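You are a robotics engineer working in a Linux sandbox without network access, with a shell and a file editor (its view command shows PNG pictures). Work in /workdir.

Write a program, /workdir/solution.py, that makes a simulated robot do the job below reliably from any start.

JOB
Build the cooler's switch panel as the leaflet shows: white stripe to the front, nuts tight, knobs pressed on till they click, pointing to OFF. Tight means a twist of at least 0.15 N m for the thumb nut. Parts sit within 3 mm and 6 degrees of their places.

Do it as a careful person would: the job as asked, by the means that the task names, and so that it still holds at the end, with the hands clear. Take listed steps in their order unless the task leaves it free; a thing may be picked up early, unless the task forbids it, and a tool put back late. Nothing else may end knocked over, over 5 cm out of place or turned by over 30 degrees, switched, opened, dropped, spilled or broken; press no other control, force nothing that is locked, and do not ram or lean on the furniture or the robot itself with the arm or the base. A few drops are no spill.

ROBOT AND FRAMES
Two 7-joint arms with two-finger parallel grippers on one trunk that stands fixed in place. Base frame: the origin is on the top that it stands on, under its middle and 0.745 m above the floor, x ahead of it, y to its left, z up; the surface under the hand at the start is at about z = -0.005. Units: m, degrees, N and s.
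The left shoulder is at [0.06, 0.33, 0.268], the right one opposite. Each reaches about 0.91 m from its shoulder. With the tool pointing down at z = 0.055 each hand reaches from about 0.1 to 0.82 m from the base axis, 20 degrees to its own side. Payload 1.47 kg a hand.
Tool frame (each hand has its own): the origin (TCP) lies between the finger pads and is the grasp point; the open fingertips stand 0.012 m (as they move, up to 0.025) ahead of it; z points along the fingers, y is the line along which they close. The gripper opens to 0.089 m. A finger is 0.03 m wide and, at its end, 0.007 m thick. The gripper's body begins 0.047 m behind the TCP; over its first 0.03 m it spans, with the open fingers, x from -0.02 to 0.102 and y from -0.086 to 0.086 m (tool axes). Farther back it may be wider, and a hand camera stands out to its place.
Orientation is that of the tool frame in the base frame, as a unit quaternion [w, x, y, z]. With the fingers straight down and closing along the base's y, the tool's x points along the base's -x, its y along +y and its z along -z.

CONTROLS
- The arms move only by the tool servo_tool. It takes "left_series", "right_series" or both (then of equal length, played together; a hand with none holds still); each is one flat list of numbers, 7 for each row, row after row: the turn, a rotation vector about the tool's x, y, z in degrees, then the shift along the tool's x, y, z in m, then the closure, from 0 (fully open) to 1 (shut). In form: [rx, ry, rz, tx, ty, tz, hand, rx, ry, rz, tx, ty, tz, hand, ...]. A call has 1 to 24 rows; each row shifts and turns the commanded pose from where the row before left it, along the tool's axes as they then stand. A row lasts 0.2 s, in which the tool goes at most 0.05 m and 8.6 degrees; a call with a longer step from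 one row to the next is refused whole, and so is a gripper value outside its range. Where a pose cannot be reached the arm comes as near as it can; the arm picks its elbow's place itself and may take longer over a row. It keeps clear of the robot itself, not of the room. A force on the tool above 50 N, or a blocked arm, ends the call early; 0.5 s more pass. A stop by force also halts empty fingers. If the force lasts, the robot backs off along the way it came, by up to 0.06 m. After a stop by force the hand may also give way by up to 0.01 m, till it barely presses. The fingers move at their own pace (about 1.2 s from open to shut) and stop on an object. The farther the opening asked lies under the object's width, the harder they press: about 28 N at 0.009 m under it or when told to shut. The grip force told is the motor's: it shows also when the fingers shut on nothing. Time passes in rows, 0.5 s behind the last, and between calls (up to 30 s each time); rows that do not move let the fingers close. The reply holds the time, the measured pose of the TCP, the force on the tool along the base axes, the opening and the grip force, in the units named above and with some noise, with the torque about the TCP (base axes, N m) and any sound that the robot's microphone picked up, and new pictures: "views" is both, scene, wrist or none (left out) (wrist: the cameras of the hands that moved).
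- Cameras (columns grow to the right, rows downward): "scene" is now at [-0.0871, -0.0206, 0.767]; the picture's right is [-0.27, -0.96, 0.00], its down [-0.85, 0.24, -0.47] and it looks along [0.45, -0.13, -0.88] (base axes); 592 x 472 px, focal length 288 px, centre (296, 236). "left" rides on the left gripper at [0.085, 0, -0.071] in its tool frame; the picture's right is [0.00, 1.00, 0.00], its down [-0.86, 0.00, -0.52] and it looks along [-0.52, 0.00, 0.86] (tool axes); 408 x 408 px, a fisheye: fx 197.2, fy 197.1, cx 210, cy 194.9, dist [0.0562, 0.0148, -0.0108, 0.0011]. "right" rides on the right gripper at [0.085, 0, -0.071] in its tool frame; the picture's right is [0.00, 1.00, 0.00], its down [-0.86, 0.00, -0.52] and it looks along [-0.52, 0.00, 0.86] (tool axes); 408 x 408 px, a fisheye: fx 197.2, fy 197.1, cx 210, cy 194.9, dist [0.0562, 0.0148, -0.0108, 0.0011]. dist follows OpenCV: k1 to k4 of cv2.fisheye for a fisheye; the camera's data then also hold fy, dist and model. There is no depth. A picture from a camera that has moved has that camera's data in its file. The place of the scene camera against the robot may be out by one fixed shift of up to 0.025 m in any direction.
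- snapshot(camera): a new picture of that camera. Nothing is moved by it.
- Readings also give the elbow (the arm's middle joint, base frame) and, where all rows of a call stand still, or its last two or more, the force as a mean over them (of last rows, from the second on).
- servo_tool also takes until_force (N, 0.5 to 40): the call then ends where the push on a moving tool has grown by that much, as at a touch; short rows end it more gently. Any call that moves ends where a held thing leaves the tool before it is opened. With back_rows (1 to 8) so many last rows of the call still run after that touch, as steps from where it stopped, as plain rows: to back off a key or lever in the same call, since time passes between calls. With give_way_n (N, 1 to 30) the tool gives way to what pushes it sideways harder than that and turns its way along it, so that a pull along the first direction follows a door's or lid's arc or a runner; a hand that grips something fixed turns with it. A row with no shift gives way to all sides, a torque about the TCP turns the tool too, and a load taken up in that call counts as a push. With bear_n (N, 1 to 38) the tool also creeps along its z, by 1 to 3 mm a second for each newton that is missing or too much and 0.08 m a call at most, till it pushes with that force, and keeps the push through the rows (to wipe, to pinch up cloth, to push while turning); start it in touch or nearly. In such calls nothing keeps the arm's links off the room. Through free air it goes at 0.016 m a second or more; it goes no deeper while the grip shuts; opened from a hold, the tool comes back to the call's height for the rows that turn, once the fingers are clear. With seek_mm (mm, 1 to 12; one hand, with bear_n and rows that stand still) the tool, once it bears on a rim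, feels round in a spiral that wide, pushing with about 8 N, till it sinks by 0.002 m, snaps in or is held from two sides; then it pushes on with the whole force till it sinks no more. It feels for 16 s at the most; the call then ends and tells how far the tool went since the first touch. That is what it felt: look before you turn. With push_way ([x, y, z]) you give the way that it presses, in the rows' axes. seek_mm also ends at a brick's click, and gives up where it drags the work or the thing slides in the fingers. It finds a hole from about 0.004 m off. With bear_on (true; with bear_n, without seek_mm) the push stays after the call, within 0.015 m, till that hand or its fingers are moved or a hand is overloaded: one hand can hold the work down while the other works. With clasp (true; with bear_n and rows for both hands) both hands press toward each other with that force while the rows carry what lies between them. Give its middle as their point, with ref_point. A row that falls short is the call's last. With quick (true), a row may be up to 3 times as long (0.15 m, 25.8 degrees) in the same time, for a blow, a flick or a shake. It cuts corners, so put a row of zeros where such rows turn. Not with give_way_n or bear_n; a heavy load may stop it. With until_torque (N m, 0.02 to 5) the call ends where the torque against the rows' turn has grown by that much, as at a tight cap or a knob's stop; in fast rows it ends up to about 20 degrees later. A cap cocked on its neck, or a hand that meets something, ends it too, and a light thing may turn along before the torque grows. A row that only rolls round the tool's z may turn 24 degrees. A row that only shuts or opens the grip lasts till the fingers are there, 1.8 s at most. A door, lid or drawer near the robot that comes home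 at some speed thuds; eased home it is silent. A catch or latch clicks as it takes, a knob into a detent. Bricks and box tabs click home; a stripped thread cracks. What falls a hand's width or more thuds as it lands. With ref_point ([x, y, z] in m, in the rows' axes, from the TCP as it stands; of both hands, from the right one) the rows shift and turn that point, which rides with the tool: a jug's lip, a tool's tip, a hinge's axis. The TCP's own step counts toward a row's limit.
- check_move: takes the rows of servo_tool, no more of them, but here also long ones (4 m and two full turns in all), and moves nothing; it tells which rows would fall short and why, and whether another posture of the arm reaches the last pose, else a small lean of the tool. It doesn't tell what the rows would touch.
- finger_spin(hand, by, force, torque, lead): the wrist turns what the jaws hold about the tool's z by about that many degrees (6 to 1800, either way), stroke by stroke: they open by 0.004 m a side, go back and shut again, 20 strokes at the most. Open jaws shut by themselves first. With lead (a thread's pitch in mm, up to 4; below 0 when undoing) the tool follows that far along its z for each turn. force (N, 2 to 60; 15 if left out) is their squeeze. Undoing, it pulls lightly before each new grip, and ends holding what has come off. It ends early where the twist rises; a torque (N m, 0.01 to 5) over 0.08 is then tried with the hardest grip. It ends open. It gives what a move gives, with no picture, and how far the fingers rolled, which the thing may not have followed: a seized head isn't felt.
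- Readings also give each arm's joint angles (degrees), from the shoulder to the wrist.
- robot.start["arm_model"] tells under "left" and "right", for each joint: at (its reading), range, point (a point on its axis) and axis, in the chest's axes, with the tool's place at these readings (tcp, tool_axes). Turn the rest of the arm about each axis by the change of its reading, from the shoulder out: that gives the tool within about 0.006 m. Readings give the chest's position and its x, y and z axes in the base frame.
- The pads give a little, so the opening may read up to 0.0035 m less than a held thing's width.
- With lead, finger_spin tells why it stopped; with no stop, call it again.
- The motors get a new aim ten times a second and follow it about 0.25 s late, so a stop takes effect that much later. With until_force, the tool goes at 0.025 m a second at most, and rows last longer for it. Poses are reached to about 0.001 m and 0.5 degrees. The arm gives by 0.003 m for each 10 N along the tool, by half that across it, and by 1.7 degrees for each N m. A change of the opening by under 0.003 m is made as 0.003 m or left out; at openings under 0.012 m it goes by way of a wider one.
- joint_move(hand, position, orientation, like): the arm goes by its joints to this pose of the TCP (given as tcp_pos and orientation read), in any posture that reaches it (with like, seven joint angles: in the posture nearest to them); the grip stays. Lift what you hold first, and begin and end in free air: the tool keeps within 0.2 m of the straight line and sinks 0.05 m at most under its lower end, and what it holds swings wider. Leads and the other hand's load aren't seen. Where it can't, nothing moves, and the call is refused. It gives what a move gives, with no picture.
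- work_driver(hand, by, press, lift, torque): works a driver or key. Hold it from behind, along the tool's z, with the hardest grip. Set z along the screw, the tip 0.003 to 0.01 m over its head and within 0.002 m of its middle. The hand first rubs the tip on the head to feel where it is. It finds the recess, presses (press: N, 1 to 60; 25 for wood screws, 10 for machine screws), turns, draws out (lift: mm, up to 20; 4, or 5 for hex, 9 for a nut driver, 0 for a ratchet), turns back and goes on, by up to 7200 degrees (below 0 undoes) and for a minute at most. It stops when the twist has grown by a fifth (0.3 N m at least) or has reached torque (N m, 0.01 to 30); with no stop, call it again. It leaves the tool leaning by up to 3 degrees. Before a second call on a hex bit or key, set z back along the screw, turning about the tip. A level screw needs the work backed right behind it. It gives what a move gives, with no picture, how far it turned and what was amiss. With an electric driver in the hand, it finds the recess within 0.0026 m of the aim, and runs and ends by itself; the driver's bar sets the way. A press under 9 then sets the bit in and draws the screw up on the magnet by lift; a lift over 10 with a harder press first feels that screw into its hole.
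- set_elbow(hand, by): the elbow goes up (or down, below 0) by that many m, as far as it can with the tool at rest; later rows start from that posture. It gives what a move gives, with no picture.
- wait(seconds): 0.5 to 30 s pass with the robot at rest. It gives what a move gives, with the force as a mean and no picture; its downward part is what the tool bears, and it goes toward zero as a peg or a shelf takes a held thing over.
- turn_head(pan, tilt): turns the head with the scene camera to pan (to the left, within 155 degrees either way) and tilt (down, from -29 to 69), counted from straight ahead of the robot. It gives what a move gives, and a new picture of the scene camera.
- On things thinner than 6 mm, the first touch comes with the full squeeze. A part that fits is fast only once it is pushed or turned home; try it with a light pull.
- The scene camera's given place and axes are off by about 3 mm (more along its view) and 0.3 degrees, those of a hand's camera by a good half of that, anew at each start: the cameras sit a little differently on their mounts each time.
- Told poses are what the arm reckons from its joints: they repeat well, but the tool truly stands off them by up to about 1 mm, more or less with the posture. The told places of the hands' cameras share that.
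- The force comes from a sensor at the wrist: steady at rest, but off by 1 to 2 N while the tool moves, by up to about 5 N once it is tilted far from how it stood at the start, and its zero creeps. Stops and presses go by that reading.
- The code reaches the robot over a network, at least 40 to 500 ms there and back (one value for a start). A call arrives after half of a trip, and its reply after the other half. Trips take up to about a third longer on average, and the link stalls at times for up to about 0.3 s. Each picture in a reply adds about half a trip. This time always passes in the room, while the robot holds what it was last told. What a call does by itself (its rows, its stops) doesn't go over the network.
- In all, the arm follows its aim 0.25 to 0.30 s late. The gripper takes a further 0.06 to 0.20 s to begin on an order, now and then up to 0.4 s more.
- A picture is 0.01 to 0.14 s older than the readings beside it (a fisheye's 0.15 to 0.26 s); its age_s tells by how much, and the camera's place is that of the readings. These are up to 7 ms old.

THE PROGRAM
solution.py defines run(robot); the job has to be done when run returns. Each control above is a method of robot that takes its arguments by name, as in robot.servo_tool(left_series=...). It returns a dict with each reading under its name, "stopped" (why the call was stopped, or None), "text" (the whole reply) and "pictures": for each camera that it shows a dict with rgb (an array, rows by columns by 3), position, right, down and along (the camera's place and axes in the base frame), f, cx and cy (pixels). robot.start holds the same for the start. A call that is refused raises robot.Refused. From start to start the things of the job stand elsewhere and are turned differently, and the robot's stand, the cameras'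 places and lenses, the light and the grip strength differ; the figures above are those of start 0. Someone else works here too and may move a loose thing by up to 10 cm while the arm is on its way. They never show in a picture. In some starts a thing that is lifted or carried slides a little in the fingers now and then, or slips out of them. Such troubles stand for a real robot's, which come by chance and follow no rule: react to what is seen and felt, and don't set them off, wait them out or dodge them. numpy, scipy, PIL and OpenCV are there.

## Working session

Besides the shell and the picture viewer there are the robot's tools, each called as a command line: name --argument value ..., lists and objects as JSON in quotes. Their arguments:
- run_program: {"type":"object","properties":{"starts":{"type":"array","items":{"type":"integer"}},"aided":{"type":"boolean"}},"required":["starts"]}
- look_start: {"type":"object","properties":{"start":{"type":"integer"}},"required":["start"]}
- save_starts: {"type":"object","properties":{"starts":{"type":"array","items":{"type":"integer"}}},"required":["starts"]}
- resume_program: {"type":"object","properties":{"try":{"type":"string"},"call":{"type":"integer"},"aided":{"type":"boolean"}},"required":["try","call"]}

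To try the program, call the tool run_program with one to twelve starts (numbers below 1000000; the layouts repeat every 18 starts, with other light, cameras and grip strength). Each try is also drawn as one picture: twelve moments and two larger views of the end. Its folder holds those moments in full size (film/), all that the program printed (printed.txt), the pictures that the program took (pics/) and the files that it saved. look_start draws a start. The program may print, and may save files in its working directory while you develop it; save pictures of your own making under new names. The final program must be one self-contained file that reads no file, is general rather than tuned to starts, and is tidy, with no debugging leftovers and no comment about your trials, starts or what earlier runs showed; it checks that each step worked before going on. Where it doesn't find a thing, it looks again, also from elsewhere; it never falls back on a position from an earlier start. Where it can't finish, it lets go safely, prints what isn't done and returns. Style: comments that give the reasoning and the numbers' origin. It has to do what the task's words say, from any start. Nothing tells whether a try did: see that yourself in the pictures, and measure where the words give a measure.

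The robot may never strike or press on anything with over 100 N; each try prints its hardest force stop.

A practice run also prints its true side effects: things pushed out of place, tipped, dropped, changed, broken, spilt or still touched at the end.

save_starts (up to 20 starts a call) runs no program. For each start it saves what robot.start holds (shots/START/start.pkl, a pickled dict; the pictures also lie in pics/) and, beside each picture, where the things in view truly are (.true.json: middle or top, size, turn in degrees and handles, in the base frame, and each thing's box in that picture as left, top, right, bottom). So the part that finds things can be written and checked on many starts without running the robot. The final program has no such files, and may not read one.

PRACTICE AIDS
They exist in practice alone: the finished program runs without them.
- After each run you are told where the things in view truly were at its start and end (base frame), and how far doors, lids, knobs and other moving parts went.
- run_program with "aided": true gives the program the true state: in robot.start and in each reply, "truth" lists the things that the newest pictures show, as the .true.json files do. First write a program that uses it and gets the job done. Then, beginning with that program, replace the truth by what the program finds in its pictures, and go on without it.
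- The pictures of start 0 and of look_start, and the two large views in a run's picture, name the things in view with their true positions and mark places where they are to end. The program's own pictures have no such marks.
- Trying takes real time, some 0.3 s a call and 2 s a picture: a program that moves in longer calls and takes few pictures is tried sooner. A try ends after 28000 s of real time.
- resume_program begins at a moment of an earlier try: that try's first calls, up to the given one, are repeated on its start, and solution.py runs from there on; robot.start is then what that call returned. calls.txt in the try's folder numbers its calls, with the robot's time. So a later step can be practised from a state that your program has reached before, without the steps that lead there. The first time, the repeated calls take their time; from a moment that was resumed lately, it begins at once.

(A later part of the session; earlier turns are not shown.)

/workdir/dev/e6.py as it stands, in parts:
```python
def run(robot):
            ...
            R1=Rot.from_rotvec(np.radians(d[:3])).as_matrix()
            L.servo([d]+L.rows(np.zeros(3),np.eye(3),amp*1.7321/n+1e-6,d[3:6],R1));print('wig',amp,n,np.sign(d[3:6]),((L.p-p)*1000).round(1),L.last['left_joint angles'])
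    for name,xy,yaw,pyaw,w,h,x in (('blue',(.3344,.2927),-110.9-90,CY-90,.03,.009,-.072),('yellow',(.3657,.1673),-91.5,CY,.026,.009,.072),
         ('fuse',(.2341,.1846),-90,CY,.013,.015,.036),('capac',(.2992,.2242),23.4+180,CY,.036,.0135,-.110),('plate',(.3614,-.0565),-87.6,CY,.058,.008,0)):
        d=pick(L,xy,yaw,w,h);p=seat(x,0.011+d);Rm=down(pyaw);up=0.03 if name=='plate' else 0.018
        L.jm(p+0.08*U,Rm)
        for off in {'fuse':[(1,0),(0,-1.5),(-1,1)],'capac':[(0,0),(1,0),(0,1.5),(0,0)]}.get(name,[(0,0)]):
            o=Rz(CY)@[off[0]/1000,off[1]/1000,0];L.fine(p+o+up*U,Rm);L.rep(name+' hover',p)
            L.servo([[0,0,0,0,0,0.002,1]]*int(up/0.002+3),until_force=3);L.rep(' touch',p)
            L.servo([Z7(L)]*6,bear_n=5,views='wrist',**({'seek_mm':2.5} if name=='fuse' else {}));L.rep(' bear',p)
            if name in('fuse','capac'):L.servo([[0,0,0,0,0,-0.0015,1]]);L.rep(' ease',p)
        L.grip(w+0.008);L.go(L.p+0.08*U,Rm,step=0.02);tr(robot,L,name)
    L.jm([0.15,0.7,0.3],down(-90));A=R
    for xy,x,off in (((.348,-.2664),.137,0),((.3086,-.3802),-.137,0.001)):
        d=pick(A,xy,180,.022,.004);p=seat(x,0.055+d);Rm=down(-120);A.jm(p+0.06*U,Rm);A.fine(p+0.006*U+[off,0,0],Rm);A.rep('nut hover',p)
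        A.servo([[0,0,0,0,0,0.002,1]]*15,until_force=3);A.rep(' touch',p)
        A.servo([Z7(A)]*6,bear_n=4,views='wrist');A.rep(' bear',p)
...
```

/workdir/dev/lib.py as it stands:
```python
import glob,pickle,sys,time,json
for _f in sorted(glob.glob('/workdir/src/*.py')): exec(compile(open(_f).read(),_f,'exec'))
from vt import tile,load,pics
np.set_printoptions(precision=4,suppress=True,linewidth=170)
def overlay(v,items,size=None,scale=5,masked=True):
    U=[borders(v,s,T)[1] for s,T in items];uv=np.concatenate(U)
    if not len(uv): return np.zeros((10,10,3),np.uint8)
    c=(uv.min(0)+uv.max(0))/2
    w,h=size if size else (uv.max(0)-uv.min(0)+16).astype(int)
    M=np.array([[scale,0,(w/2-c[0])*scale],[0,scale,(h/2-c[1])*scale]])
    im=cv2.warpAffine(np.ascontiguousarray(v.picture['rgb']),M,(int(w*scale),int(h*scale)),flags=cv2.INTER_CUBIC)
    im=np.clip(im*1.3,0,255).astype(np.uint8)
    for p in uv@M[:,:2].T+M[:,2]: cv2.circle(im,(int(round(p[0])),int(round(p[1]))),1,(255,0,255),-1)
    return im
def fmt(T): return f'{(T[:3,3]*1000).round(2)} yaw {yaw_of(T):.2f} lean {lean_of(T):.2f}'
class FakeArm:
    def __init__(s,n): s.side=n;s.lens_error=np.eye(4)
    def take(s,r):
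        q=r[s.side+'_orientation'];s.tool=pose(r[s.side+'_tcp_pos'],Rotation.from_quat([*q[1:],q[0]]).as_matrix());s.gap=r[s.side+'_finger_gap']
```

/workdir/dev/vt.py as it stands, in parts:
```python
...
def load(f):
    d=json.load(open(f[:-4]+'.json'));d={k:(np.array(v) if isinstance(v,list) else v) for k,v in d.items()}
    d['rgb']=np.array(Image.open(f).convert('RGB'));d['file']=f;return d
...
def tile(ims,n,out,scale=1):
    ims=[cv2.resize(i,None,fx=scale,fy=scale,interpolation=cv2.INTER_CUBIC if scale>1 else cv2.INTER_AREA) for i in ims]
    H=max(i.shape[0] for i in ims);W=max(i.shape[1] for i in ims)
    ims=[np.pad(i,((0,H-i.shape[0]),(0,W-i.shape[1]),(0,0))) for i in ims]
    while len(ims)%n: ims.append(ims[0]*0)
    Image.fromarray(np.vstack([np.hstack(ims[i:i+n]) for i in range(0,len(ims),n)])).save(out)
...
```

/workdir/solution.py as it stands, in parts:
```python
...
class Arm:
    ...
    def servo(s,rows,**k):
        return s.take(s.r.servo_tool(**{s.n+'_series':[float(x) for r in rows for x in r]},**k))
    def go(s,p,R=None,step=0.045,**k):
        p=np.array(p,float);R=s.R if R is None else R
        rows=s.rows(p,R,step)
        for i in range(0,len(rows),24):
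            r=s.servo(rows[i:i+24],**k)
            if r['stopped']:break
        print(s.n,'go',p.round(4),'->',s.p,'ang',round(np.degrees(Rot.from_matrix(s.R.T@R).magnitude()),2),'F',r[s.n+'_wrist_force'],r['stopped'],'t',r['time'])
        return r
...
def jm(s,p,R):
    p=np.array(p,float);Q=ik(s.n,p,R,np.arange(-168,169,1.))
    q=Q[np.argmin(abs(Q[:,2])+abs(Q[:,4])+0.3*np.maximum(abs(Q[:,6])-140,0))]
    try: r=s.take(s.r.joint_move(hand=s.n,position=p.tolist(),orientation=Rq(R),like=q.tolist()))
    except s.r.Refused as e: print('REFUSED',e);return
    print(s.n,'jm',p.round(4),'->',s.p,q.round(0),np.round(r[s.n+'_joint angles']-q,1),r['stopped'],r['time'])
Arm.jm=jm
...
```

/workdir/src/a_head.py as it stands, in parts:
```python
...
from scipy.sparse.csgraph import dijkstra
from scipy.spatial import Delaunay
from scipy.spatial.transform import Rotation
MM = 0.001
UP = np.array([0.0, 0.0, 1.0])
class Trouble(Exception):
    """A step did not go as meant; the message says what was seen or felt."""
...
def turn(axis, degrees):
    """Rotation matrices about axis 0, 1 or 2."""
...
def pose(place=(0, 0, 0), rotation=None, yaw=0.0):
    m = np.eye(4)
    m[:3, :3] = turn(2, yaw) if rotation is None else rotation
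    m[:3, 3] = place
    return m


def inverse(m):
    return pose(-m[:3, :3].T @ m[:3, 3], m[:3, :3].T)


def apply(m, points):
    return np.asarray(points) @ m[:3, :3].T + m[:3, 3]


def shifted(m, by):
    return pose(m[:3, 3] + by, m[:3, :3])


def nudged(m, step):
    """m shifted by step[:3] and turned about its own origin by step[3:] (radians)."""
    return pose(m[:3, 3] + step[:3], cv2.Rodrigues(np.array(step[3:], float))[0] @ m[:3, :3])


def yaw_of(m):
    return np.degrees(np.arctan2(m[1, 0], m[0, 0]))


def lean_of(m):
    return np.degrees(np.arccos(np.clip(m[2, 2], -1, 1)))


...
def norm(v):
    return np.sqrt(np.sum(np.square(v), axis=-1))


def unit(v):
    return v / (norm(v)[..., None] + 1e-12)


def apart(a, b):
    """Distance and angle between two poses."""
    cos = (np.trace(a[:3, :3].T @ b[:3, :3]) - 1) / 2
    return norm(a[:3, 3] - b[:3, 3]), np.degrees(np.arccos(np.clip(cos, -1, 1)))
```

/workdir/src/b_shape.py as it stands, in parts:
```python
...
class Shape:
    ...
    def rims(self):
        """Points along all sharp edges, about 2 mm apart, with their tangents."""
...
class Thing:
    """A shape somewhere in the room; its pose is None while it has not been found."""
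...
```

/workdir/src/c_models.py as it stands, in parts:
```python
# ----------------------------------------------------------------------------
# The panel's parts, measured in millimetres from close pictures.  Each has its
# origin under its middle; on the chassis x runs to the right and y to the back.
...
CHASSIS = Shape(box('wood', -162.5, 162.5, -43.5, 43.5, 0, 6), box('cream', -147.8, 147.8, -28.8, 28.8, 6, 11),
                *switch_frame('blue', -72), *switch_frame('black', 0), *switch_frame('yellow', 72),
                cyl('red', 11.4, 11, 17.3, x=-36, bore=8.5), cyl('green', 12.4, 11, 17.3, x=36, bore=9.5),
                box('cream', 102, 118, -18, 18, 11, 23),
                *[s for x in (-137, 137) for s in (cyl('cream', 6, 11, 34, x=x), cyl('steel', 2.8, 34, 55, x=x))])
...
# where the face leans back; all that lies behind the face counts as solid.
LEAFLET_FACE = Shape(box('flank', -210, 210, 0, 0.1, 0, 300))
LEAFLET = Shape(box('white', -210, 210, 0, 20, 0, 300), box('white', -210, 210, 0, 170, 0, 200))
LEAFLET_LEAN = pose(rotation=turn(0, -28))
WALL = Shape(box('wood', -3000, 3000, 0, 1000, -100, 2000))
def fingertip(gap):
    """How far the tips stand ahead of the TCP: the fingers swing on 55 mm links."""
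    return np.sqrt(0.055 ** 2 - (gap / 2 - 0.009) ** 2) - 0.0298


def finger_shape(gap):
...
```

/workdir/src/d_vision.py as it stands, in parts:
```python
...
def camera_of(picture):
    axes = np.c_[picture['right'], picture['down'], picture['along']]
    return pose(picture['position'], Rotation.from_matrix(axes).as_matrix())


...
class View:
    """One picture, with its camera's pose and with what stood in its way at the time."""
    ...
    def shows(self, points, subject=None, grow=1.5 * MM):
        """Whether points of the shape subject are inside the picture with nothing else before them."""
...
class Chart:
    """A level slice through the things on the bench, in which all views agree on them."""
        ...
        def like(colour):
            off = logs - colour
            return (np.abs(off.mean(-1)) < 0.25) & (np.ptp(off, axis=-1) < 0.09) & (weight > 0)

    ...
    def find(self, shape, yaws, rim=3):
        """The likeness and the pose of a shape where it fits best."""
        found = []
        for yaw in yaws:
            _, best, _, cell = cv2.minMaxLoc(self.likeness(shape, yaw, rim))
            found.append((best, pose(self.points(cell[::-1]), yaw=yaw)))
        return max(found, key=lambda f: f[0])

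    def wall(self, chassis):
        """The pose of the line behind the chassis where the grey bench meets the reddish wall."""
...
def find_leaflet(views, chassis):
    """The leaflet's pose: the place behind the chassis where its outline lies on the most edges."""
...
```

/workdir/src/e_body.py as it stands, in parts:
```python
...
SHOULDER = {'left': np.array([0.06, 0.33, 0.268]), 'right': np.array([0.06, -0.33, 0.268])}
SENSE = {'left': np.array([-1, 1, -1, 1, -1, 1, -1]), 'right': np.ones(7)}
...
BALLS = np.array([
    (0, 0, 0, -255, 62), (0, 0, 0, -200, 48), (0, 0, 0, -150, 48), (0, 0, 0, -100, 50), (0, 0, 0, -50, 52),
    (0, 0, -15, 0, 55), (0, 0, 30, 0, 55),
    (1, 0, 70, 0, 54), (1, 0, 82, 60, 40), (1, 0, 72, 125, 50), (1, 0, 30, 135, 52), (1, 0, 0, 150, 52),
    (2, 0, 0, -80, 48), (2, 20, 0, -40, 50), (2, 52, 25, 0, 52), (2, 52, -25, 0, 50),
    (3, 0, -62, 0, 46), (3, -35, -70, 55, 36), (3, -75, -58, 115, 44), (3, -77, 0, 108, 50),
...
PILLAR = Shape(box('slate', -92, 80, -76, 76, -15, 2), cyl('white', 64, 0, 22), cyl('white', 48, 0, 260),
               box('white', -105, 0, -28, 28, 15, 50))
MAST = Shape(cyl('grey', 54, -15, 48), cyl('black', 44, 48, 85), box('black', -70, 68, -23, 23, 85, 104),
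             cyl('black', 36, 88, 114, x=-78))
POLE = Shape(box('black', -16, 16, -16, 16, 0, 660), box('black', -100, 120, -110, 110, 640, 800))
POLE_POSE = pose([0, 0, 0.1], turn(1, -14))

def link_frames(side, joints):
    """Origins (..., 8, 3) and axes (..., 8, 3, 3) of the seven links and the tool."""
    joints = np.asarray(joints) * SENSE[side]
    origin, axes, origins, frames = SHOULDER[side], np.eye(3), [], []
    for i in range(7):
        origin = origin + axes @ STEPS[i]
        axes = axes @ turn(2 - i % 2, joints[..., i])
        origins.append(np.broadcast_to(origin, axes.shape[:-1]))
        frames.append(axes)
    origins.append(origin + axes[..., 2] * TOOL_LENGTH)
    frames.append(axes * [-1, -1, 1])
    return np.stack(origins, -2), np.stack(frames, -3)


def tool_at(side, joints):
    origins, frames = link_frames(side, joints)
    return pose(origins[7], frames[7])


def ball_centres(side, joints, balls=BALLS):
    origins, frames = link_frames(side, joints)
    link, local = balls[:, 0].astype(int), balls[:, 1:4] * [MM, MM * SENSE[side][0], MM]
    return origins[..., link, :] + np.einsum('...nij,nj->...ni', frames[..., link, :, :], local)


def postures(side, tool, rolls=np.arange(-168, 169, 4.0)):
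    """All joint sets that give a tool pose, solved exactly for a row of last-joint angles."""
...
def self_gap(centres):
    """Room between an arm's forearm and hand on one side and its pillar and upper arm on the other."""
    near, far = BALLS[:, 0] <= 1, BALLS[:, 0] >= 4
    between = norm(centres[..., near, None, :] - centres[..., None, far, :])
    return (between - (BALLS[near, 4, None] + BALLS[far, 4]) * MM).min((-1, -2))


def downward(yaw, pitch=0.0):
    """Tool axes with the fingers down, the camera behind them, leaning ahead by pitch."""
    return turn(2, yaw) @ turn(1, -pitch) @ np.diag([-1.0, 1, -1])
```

View /tmp/a.png

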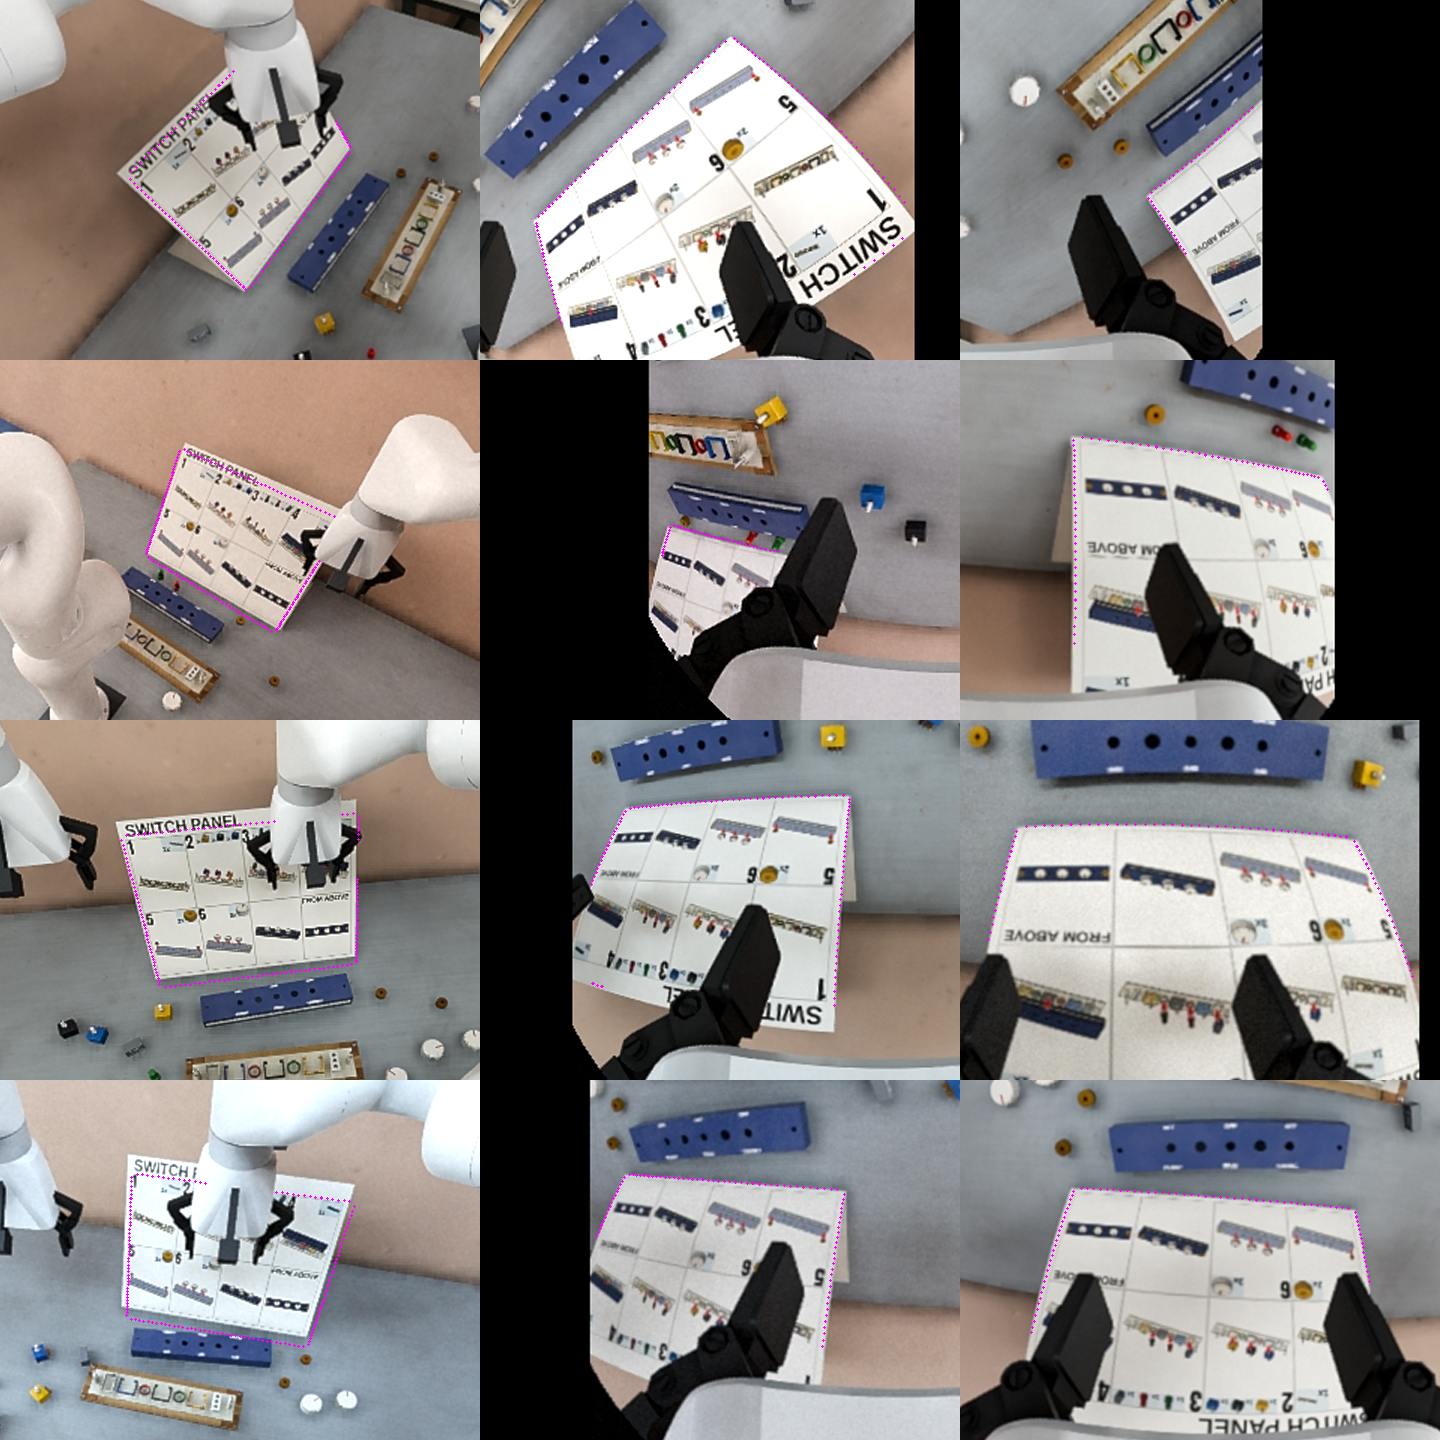

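```bash
cd /workdir; python - <<'E'
s=open('src/c_models.py').read()
s=s.replace("0.1, 0, 300))","0.1, 0, 308))").replace("0, 20, 0, 300)","0, 20, 0, 310)").replace("turn(0, -28)","turn(0, -30)")
open('src/c_models.py','w').write(s)
s=open('src/e_body.py').read()
s=s.replace('''    link, local = balls[:, 0].astype(int), balls[:, 1:4] * [MM, MM * SENSE[side][0], MM]
''','''    link, local = balls[:, 0].astype(int), balls[:, 1:4] * MM
    local[link < 7, 1] *= SENSE[side][0]
''')
s=s.replace('''def link_frames''','''def finger_balls(gap):
    """Rows like those of BALLS for the fingertips' corners, the fingers and the knuckles."""
    g, tip = gap / 2 / MM, fingertip(gap) / MM
    half = [(x, g + y, tip, 0) for x in (-15, -7.5, 0, 7.5, 15) for y in (0, 7)]
    half += [(x, g + 6, tip - z, 6) for x in (-10, 0, 10) for z in (24, 36)] + [(0, g * 0.6 + 36, -48, 22)]
    return np.array([(7, x, s * y, z, radius) for x, y, z, radius in half for s in (1, -1)])


def link_frames''')
open('src/e_body.py','w').write(s)
E
cat > src/f_arm.py <<'E'
# ----------------------------------------------------------------------------
# The room and the arms.  The robot's own controls don't see the room, so every
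# posture and every way is checked here first.
# ----------------------------------------------------------------------------

class Room:
    """What is known of the surroundings."""

    def __init__(self, robot):
        self.height = -0.005  # The bench top as told, until the cameras have measured it.
        self.body = [Thing('mast', MAST, pose()), Thing('pole', POLE, POLE_POSE),
                     *[Thing('pillar', PILLAR, pose(at * [1, 1, 0])) for at in SHOULDER.values()]]
        self.wall, self.leaflet = Thing('wall', WALL), Thing('leaflet', LEAFLET)
        self.chassis, self.parts = Thing('chassis', CHASSIS), []
        self.arms = [Arm(robot, self, side) for side in SHOULDER]

    def things(self, but=None):
        """All that lies or stands on the bench."""
        return [t for t in (self.leaflet, self.chassis, *self.parts) if t.pose is not None and t is not but]

    def gaps(self, centres, radii, but=None):
        """The room that a set of balls has to spare, with one column for each obstacle."""
        # Big balls are links, whose place the servo may shift; the fingertips go where they are told.
        margin = np.where(radii > 0.03, 0.02, np.where(radii > 0.01, 0.005, 0.001))
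        columns = [centres[..., 2] - self.height - radii - margin]
        columns += [t.gap(centres, radii + margin) for t in self.things(but)]
        columns += [t.gap(centres, radii + 0.01) for t in self.body]
        if self.wall.pose is not None:
            columns.append(self.wall.gap(centres, radii + 0.03))
        return np.stack(columns, -1).min(-2)

    def view(self, picture, arm=None, joints=None):
        """The view of a picture just taken or, with joints, of one that arm could take from there."""
        screens, centres, radii, told = self.body + self.things(), [], [], camera_of(picture)
        for a in self.arms:
            at = joints if a is arm and joints is not None else a.joints
            balls = BALLS[BALLS[:, 0] < 5] if a is arm else BALLS
            centres.append(ball_centres(a.side, at, balls))
            radii.append(balls[:, 4] * MM)
            screens.append(Thing('fingers', finger_shape(a.gap), a.tool if at is a.joints else tool_at(a.side, at)))
        if joints is not None:
            told = tool_at(arm.side, joints) @ arm.mount
        return View(picture, told, arm, screens, np.concatenate(centres), np.concatenate(radii))


def rows_between(start, target, step):
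    """Servo rows, without the closure, along the straight line between two poses."""
    twist = Rotation.from_matrix(start[:3, :3].T @ target[:3, :3]).as_rotvec()
    way = start[:3, :3].T @ (target[:3, 3] - start[:3, 3])
    count = int(np.ceil(max(norm(way) / step, np.degrees(norm(twist)) / 8, 0.5)))
    return [[*np.degrees(twist / count), *Rotation.from_rotvec(-twist * i / count).apply(way / count)]
            for i in range(count)]


STILL = [0.0] * 6
OPEN = 0.089


class Arm:
    def __init__(self, robot, room, side):
        self.robot, self.room, self.side = robot, room, side
        self.read(robot.start)
        self.closure = 1 - min(self.gap / OPEN, 1)
        self.picture = robot.start['pictures'][side]
        self.mount = inverse(self.tool) @ camera_of(self.picture)
        self.lens_error, self.calibrated = np.eye(4), False
        self.load, self.in_hand = None, None
        self.random = np.random.default_rng(0)

    @property
    def other(self):
        return next(a for a in self.room.arms if a is not self)

    def read(self, reply):
        w, x, y, z = reply[self.side + '_orientation']
        self.tool = pose(reply[self.side + '_tcp_pos'], Rotation.from_quat([x, y, z, w]).as_matrix())
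        self.joints = np.array(reply[self.side + '_joint angles'])
        self.force = np.array(reply[self.side + '_wrist_force'])
        self.gap = reply[self.side + '_finger_gap']

    def call(self, control, **arguments):
        reply = getattr(self.robot, control)(**arguments)
        for arm in self.room.arms:
            arm.read(reply)
        if self.load:
            self.load.pose = self.tool @ self.in_hand
        return reply

    def series(self, rows):
        return {self.side + '_series': [float(v) for row in rows for v in (*row, self.closure)]}

    def servo(self, rows, **options):
        """Plays rows.  A stop is trouble unless the call asked for one."""
        for first in range(0, len(rows), 24):
            reply = self.call('servo_tool', **self.series(rows[first:first + 24]), **options)
            if reply['stopped']:
                if 'until_force' not in options and 'seek_mm' not in options:
                    raise Trouble(reply['stopped'])
                break
        return reply

    def slide(self, target, step=0.02, **options):
        return self.servo(rows_between(self.tool, target, step), **options)

    def can_slide(self, target):
        rows = rows_between(self.tool, target, 0.03)
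        return 'fall short' not in self.robot.check_move(**self.series(rows))['text']

    def settle(self, target, tolerance=0.25 * MM):
        """Brings the tool over target more finely than one move does.

        The joints stick through steps under a millimetre, so each correction goes by
        way of a point 5 mm higher and a little aside, which sets them all sliding alike.
        """
        outward = unit((target[:3, 3] - SHOULDER[self.side]) * [1, 1, 0])
        detour = nudged(target, [*(5 * UP + 2 * np.cross(UP, outward)) * MM, 0, 0, 0.02])
        for _ in range(5):
            self.servo(rows_between(self.tool, detour, 0.02) + rows_between(detour, target, 0.003))
            if norm((self.tool - target)[:2, 3]) < tolerance:
                break

    def grip(self, gap):
        self.closure = float(np.clip(1 - gap / OPEN, 0, 1))
        self.servo([STILL])

    def look(self):
        """A picture from the hand.  It lags by a quarter second, hence the row of rest."""
        return self.room.view(self.servo([STILL], views='wrist')['pictures'][self.side], self)

    def coat(self, gap):
        """The balls that move through the room, with the corners of what is held."""
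        balls = [BALLS[9:], finger_balls(gap)]
        if self.load:
            points = self.load.shape.rims()[0]
            points = apply(self.in_hand, points[::len(points) // 30 + 1]) / MM
            balls.append([(7, *p, 2) for p in points])
        return np.concatenate(balls)

    def spare(self, joints, gap, but=None):
        """The room to spare in each of some postures, with one column for each obstacle."""
        balls = self.coat(gap)
        gaps = self.room.gaps(ball_centres(self.side, joints, balls), balls[:, 4] * MM, but)
        # The robot's own guard sets in where the balls are 16 to 22 mm apart.
        return np.c_[gaps, self_gap(ball_centres(self.side, joints)) - 0.02]

    def between(self, joints, others):
        """The least room between this arm in each of some postures and the other in any of its."""
        theirs = ball_centres(self.other.side, np.atleast_2d(others))
        gaps = [cdist(centres, theirs.reshape(-1, 3)) - (BALLS[:, 4:] + np.tile(BALLS[:, 4], len(theirs))) * MM
                for centres in ball_centres(self.side, np.atleast_2d(joints))]
        return np.min(gaps, (1, 2))

    def plain_postures(self, count, heights, pitches=(0,)):
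        """Random postures with the whole arm in one upright plane."""
        found = []
        while len(found) < count:
            place = SHOULDER[self.side] * [1, 1, 0] + [self.random.uniform(0.2, 0.55), 0, self.random.uniform(*heights)]
            joints = postures(self.side, pose(place, downward(180, self.random.choice(pitches))), np.zeros(1))
            for q in np.repeat(joints[np.abs(joints[:, 4]) < 1][:1], 4, 0):
                q[[0, 6]] = self.random.uniform(-160, 160, 2)
                found.append(q)
        return np.array(found)

    def nearest_posture(self, tool, like):
        joints = postures(self.side, tool, np.clip(like[6] * SENSE[self.side][6] + np.arange(-30, 30.1), -168, 168))
        return joints[np.abs(joints - like).sum(1).argmin()] if len(joints) else None

    def route(self, goal, barred):
        """Postures that lead to goal by straight, clear joint moves (a lazily checked road map)."""
        def spare(joints):
            apart_by = self.between(joints, self.other.joints) - 0.05
            # Loose parts are 40 mm tall at most, and may have been moved since they were seen.
            aloft = link_frames(self.side, joints)[0][:, 7, 2] - self.room.height - 0.085
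            return np.c_[self.spare(joints, self.gap, self.load), apart_by, aloft]

        def clear(a, b):
            way = np.linspace(a, b, int(np.abs((b - a) * WEIGHTS).max() / 3) + 3)
            gaps, tips = spare(way), link_frames(self.side, way)[0][:, 7]
            # joint_move takes a way of its own if the straight one swings 0.2 m wide or sinks 0.05 m.
            direct = cdist(tips, np.linspace(tips[0], tips[-1], 20)).min(1).max() < 0.16
            direct &= tips[:, 2].min() > min(tips[0, 2], tips[-1, 2]) - 0.035
            return direct and (gaps >= np.minimum(np.minimum(gaps[0], gaps[-1]) - 0.003, 0.015)).all()

        ends = np.array([self.joints, goal])
        raised = [self.nearest_posture(shifted(tool, lift * UP + out * unit(tool[:3, 3] - SHOULDER[self.side]) * [1, 1, 0]), q)
                  for q, tool in zip(ends, (self.tool, tool_at(self.side, goal)))
                  for lift in (0.03, 0.1, 0.22) for out in (-0.1, 0, 0.15)]
        plain = self.plain_postures(160, (0.1, 0.42))
        plain[::2, 6] = ends[self.random.integers(2, size=len(plain[::2])), 6]
        stops = np.array([q for q in raised if q is not None] + [*plain, *np.linspace(*ends, 5)[1:-1]])
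        nodes = np.concatenate([ends, stops[spare(stops).min(1) > 0.01]])
        # Low ways are preferred, since a part may slip out of the fingers.
        heights = link_frames(self.side, nodes)[0][:, 7, 2]
        cost = cdist(nodes * WEIGHTS, nodes * WEIGHTS) + 20 + 100 * (heights + heights[:, None])
        for a, b in barred:
            cost[np.ix_(norm(nodes - a) < 10, norm(nodes - b) < 10)] = 0
        passed = np.zeros(cost.shape, bool)
        for _ in range(400):
            before, path = dijkstra(cost, indices=0, return_predecessors=True)[1], [1]
            if before[1] < 0:
                break
            while path[0]:
                path.insert(0, before[path[0]])
            for a, b in zip(path, path[1:]):
                passed[a, b] = passed[a, b] or clear(nodes[a], nodes[b])
                if not passed[a, b]:
                    cost[a, b] = cost[b, a] = 0
                    break
            else:
                return nodes[path[1:]]
        raise Trouble(f'the {self.side} arm has no clear way')

    def travel(self, goal, make_way=True):
        """Moves through free air into the posture goal."""
        if make_way:
            self.other.make_way(np.linspace(self.joints, goal, 6)[1:])
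        barred = []
        for _ in range(4):
            for joints in self.route(goal, barred):
                tool = tool_at(self.side, joints)
                x, y, z, w = Rotation.from_matrix(tool[:3, :3]).as_quat().tolist()
                try:
                    reply = self.call('joint_move', hand=self.side, position=tool[:3, 3].tolist(),
                                      orientation=[w, x, y, z], like=joints.tolist())
                except self.robot.Refused:
                    note('refused', self.side, self.joints, joints)  #D
                    barred.append((self.joints, joints))
                    break
                note('move', self.side, tool[:3, 3], joints.round(), 'off', np.abs(joints - self.joints).max())  #D
                if reply['stopped']:
                    raise Trouble(reply['stopped'])
            else:
                return
        raise Trouble(f'the {self.side} arm refuses the move')

    def make_way(self, others):
        """Withdraws if this arm is within a hand's width of where the other is going."""
        if self.between(self.joints, others)[0] > 0.1:
            return
        joints = self.plain_postures(160, (0.15, 0.35))
        joints = joints[(self.spare(joints, self.gap).min(1) > 0.02) & (self.between(joints, self.other.joints) > 0.07)]
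        cost = norm((joints - self.joints) * WEIGHTS) - 2000 * np.minimum(self.between(joints, others), 0.22)
        self.travel(joints[cost.argmin()], make_way=False)


# How far a degree of each joint moves the hand, against a degree of the first.
WEIGHTS = np.array([1, 1, 0.8, 0.8, 0.6, 0.6, 0.35])


E
cat > src/g_survey.py <<'E'
# ----------------------------------------------------------------------------
# Getting to know the bench
# ----------------------------------------------------------------------------

def first_look(robot, room):
    """Finds the chassis, the leaflet and the wall roughly, before any arm moves."""
    picture = robot.start['pictures']['scene']
    for pan in (0, 35, -35, None):
        views = [room.view(picture)]
        chart = Chart(views, room.height + 0.008, (0.35, 0), (0.42, 0.72))
        # The robot faces the bench, so the chassis's back points more ahead than behind.
        likeness, chassis = chart.find(CHASSIS, range(-180, 0, 5))
        chassis[2, 3] = room.height
        leaflet, quality = find_leaflet(views, chassis)
        if likeness > 0.2 and quality > 0.45:
            room.wall.pose = Chart(views, room.height).wall(chassis)
            room.chassis.pose, room.leaflet.pose = chassis, leaflet
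            return
        if pan is not None:
            picture = robot.turn_head(pan=pan, tilt=62)['pictures']['scene']
    raise Trouble('the chassis and the leaflet are not to be seen')


def sweep(room, spots, views, count, heights=(0.2, 0.34), sharpness=600):
    """Adds up to count hand views, each time the one that shows most of what is still poorly seen.

    Sharpness is in pixels a metre on the bench, summed over the views as squares.
    """
    def seen(view):
        scale = view.picture['f'] * (view.eye[2] - room.height) / norm(spots - view.eye) ** 2
        return np.minimum(view.shows(spots, grow=0.012) * (scale / sharpness) ** 2, 0.7)

    offers = []
    for arm in room.arms:
        joints = arm.plain_postures(240, heights, (0, -15, -25))
        offers += [(arm, q, seen(room.view(arm.picture, arm, q))) for q in joints[arm.spare(joints, arm.gap).min(1) > 0.03]]
    known = sum((seen(view) for view in views), np.zeros(len(spots)))
    for _ in range(count):
        gains = [np.sqrt(np.minimum(known + new, 1)).mean() - np.sqrt(np.minimum(known, 1)).mean() for *_, new in offers]
        best = np.argmax([gain / (1 + norm((q - arm.joints) * WEIGHTS) / 400) for gain, (arm, q, _) in zip(gains, offers)])
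        if gains[best] < 0.005:
            break
        arm, joints, _ = offers.pop(best)
        try:
            arm.travel(joints)
        except Trouble:
            continue
        views.append(arm.look())
        known += seen(views[-1])
        note('sweep', arm.side, gains[best], np.minimum(known, 1).mean())  #D
    return views


def bench_spots(room):
    """A grid over the bench (1.44 by 0.8 m, the chassis about midway) as far as the hands reach."""
    spots = apply(room.wall.pose, np.mgrid[-0.72:0.73:0.04, -0.78:-0.04:0.04, 0:1].reshape(3, -1).T)
    spots[:, 2] = room.height + 0.015
    return spots[cdist(spots[:, :2], [at[:2] for at in SHOULDER.values()]).min(1) < 0.82]


E
sed -i 's/^from scipy.spatial import Delaunay/from scipy.spatial import Delaunay\nfrom scipy.spatial.distance import cdist/' src/a_head.py
cat > dev/devwrap.py <<'E'


# ---- development harness (not part of the final program)
import pickle, time, traceback
_LOG=[];_T0=time.time();_NOW=[0.0];_TRUTH={}
def note(*a):
    def f(x):
        if isinstance(x,np.ndarray) and x.shape==(4,4): return f'<{(x[:3,3]*1000).round(1)} y{yaw_of(x):.1f} l{lean_of(x):.1f}>'
        if isinstance(x,(float,np.floating)): return f'{x:.4g}'
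        if isinstance(x,np.ndarray): return np.array2string(x,precision=4,suppress_small=True,max_line_width=300)
        if isinstance(x,(list,tuple)): return '('+' '.join(f(i) for i in x)+')'
        return str(x)
    _NOTES.write(f'[{_NOW[0]:.0f}/{time.time()-_T0:.0f}#{len(_LOG)}] '+' '.join(f(x) for x in a)+'\n');_NOTES.flush()
class _Spy:
    def __init__(s,r): s.r=r;s.start=r.start;s.Refused=r.Refused
    def __getattr__(s,n):
        def call(**k):
            r=getattr(s.r,n)(**k);_NOW[0]=r.get('time',_NOW[0]);_LOG.append((n,k,r));return r
        return call
_run=run;_print=print
def print(*a): _print(*a);note('PRINT',*a)
def run(robot):
    global _NOTES
    _NOTES=open('notes.txt','w');_LOG.append(('start',{},robot.start))
    try: _run(_Spy(robot))
    except Exception: print(traceback.format_exc()[-1200:])
    note('end cpu',time.process_time());pickle.dump(_LOG,open('log.pkl','wb'))
E
cat > dev/e8.py <<'E'
def run(robot):
    room=Room(robot);first_look(robot,room)
    views=[room.view(a.picture,a) for a in room.arms]
    for a in room.arms: a.slide(shifted(a.tool,max(0.35-a.tool[2,3],0.001)*UP),0.04)
    sweep(room,bench_spots(room),views,12)
E
cat src/*.py dev/e8.py dev/devwrap.py > solution.py
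cat > dev/fake.py <<'E'
from maps import *
class Refused(Exception): pass
class Fake:
    Refused=Refused
    def __init__(s,n):
        s.start=pickle.load(open(f'/workdir/shots/{n}/start.pkl','rb'));s.r=dict(s.start);s.moves=0
    def set(s,side,q):
        T=tool_at(side,q);x,y,z,w=Rotation.from_matrix(T[:3,:3]).as_quat()
        s.r.update({side+'_tcp_pos':T[:3,3],side+'_orientation':[w,x,y,z],side+'_joint angles':q});return dict(s.r)
    def joint_move(s,hand,position,orientation,like): s.moves+=1;return s.set(hand,np.array(like))
    def check_move(s,**k): return {'text':''}
    def servo_tool(s,**k):
        side='left' if 'left_series' in k else 'right';q=np.array(s.r[side+'_joint angles']);T=tool_at(side,q)
        for row in np.reshape(k[side+'_series'],(-1,7)):
            T=T@pose(row[3:6],Rotation.from_rotvec(np.radians(row[:3])).as_matrix())
            Q=postures(side,T,np.arange(-168,168.1,0.5));q=Q[abs(Q-q).sum(1).argmin()];s.r[side+'_finger_gap']=OPEN*(1-row[6])
        return s.set(side,q)
E
cd dev; cat > t7.py <<'E'
from fake import *
import lib
lib.note=lambda *a:None
exec(open('e8.py').read(),lib.__dict__)
for n in (0,1,6,8,12):
    f=Fake(n);t=time.time();N=[];lib.note=lambda *a:N.append(a);lib.run(f);print(n,f.moves,round(time.time()-t,1),[(a[1][0],round(float(a[2]),3),round(float(a[3]),2)) for a in N if a[0]=='sweep'])
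E
python t7.py
```

```text
0 14 8.4 [('r', 0.115, 0.28), ('l', 0.105, 0.33), ('l', 0.088, 0.35), ('l', 0.086, 0.37), ('l', 0.078, 0.38), ('l', 0.078, 0.39), ('l', 0.074, 0.4), ('l', 0.075, 0.4), ('r', 0.105, 0.43)]
1 13 2.9 [('l', 0.112, 0.32), ('r', 0.104, 0.38), ('r', 0.071, 0.41), ('l', 0.069, 0.47), ('r', 0.071, 0.49), ('r', 0.067, 0.5), ('r', 0.063, 0.51), ('r', 0.06, 0.52), ('r', 0.061, 0.52), ('r', 0.062, 0.52), ('r', 0.058, 0.52), ('r', 0.056, 0.52)]
6 10 7.9 [('r', 0.121, 0.22), ('r', 0.107, 0.24), ('r', 0.1, 0.25), ('r', 0.1, 0.26), ('r', 0.096, 0.27), ('r', 0.096, 0.28), ('r', 0.083, 0.28), ('r', 0.089, 0.29)]
8 13 5.4 [('r', 0.116, 0.29), ('l', 0.105, 0.36), ('l', 0.091, 0.39), ('l', 0.089, 0.4), ('l', 0.087, 0.41), ('l', 0.076, 0.41), ('r', 0.094, 0.45), ('r', 0.08, 0.48), ('r', 0.075, 0.5), ('r', 0.075, 0.51)]
12 12 2.9 [('r', 0.144, 0.2), ('r', 0.137, 0.21), ('r', 0.123, 0.22), ('r', 0.12, 0.23), ('r', 0.124, 0.23), ('r', 0.122, 0.23), ('r', 0.111, 0.24), ('r', 0.108, 0.24), ('r', 0.112, 0.24), ('r', 0.113, 0.24), ('r', 0.112, 0.24), ('r', 0.108, 0.24)]
```

```bash
cd /workdir/dev; python - <<'E'
s=open('fake.py').read()
s=s.replace("side+'_joint angles':q});return dict(s.r)","""side+'_joint angles':q});p=s.start['pictures'][side]
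        C=T@inverse(tool_at(side,s.start[side+'_joint angles']))@camera_of(p)
        s.r['pictures']={side:dict(p,position=C[:3,3],right=C[:3,0],down=C[:3,1],along=C[:3,2])};return dict(s.r)""")
open('fake.py','w').write(s)
s=open('../src/g_survey.py').read()
s=s.replace("        except Trouble:\n            continue","        except Trouble:\n            note('noway', arm.side, arm.joints.round(), joints.round())  #D\n            continue")
open('../src/g_survey.py','w').write(s)
E
cat > t7.py <<'E'
from fake import *
import lib
exec(open('e8.py').read(),lib.__dict__)
for n in (0,1,3,6,8,10,12):
    f=Fake(n);t=time.time();N=[];lib.note=lambda *a:N.append(a);lib.run(f);print(n,f.moves,round(time.time()-t,1),[(a[1][0],round(float(a[2]),3),round(float(a[3]),2)) for a in N if a[0]=='sweep'],[a for a in N if a[0]=='noway'])
E
python t7.py
```

```text
0 13 12.4 [('r', 0.115, 0.3), ('l', 0.105, 0.39), ('l', 0.069, 0.45), ('r', 0.051, 0.52), ('r', 0.057, 0.58), ('r', 0.027, 0.62)] [('noway', 'right', array([ -8., -13.,   0., 128.,   0.,  40., -23.]), array([ 82., -38.,   0., 154.,   0.,  39.,  -1.])), ('noway', 'right', array([ -8., -13.,   0., 128.,   0.,  40., -23.]), array([ 83., -17.,   0., 129.,   0.,  68.,   4.])), ('noway', 'right', array([ -8., -13.,   0., 128.,   0.,  40., -23.]), array([ 82.,  -8.,   0., 111.,   0.,  77.,  61.])), ('noway', 'right', array([-111.,   13.,   -0.,   95.,    0.,   72.,  -58.]), array([100.,   2.,  -0., 107.,   0.,  71., 159.])), ('noway', 'right', array([-35.,   2.,   1., 107.,  -0.,  71.,  81.]), array([137., -50.,   0., 159.,   0.,  46., -27.])), ('noway', 'right', array([ 96.,  -9.,  -1., 116.,  -0.,  73.,  28.]), array([  6., -31.,   0., 143.,   0.,  43., -12.]))]
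1 13 2.9 [('l', 0.112, 0.33), ('r', 0.105, 0.43), ('l', 0.067, 0.52), ('r', 0.049, 0.57), ('r', 0.036, 0.62), ('l', 0.028, 0.66), ('l', 0.017, 0.69), ('r', 0.016, 0.72), ('l', 0.012, 0.74), ('r', 0.011, 0.76), ('r', 0.007, 0.77)] []
3 20 5.1 [('l', 0.152, 0.23), ('r', 0.125, 0.36), ('l', 0.071, 0.43), ('r', 0.068, 0.52), ('l', 0.049, 0.57), ('r', 0.031, 0.62), ('r', 0.026, 0.66), ('l', 0.022, 0.7), ('r', 0.019, 0.73), ('r', 0.011, 0.74), ('l', 0.006, 0.75)] [('noway', 'left', array([142., -44.,  -0., 142.,  -0.,  81., -96.]), array([ 30., -42.,  -0., 139.,  -0.,  83.,  71.]))]
6 12 6.5 [('r', 0.121, 0.27), ('l', 0.106, 0.39), ('l', 0.092, 0.47), ('l', 0.045, 0.54), ('l', 0.045, 0.6)] [('noway', 'left', array([-35.,   2.,   1., 107.,  -0.,  71.,  81.]), array([ 82., -38.,  -0., 154.,  -0.,  39.,  -1.])), ('noway', 'left', array([102.,   2.,  -1., 107.,   0.,  71., 159.]), array([ -8., -13.,  -0., 128.,  -0.,  40., -23.])), ('noway', 'left', array([102.,   2.,  -1., 107.,   0.,  71., 159.]), array([  6., -31.,  -0., 143.,  -0.,  43., -12.])), ('noway', 'left', array([102.,   2.,  -1., 107.,   0.,  71., 159.]), array([ -7.,   8.,   0., 104.,  -0.,  68., -78.])), ('noway', 'left', array([102.,   2.,  -1., 107.,   0.,  71., 159.]), array([  5.,  -0.,  -0., 106.,  -0.,  60., 106.])), ('noway', 'left', array([102.,   2.,  -1., 107.,   0.,  71., 159.]), array([  1.,  -6.,  -0., 110.,  -0.,  77.,  81.])), ('noway', 'left', array([102.,   2.,  -1., 107.,   0.,  71., 159.]), array([-15.,  14.,   0., 101.,  -0.,  65., -34.]))]
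8 18 3.3 [('r', 0.116, 0.32), ('l', 0.105, 0.41), ('l', 0.058, 0.47), ('r', 0.054, 0.55), ('l', 0.047, 0.61), ('r', 0.033, 0.66), ('l', 0.035, 0.7), ('l', 0.015, 0.72), ('r', 0.015, 0.75), ('r', 0.009, 0.76), ('l', 0.009, 0.78), ('r', 0.006, 0.79)] []
10 13 9.0 [('r', 0.133, 0.28), ('l', 0.11, 0.4), ('r', 0.065, 0.47), ('l', 0.055, 0.54), ('l', 0.06, 0.6), ('l', 0.026, 0.64)] [('noway', 'left', array([ -8., -13.,   0., 128.,   0.,  40., -23.]), array([137., -50.,  -0., 159.,  -0.,  46., -27.])), ('noway', 'left', array([139., -62.,  -0., 154.,  -0.,  73., -46.]), array([100.,   2.,   0., 107.,  -0.,  71., 159.])), ('noway', 'left', array([ 90.,  -7.,  -1., 121.,  -0.,  40., 124.]), array([-35.,   2.,   0., 107.,  -0.,  71.,  81.])), ('noway', 'left', array([ 90.,  -7.,  -1., 121.,  -0.,  40., 124.]), array([-44., -20.,  -0., 131.,  -0.,  43.,  25.])), ('noway', 'left', array([ 90.,  -7.,  -1., 121.,  -0.,  40., 124.]), array([  -5.,  -16.,   -0.,  115.,   -0.,   81., -102.])), ('noway', 'left', array([ 90.,  -7.,  -1., 121.,  -0.,  40., 124.]), array([-38.,  -6.,  -0., 137.,  -0.,  24., -22.]))]
12 16 3.2 [('r', 0.144, 0.28), ('l', 0.104, 0.37), ('r', 0.069, 0.45), ('l', 0.055, 0.51), ('r', 0.05, 0.58), ('l', 0.048, 0.63), ('l', 0.036, 0.68), ('r', 0.022, 0.72), ('r', 0.021, 0.75), ('l', 0.009, 0.76), ('r', 0.008, 0.78), ('r', 0.005, 0.79)] []
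```

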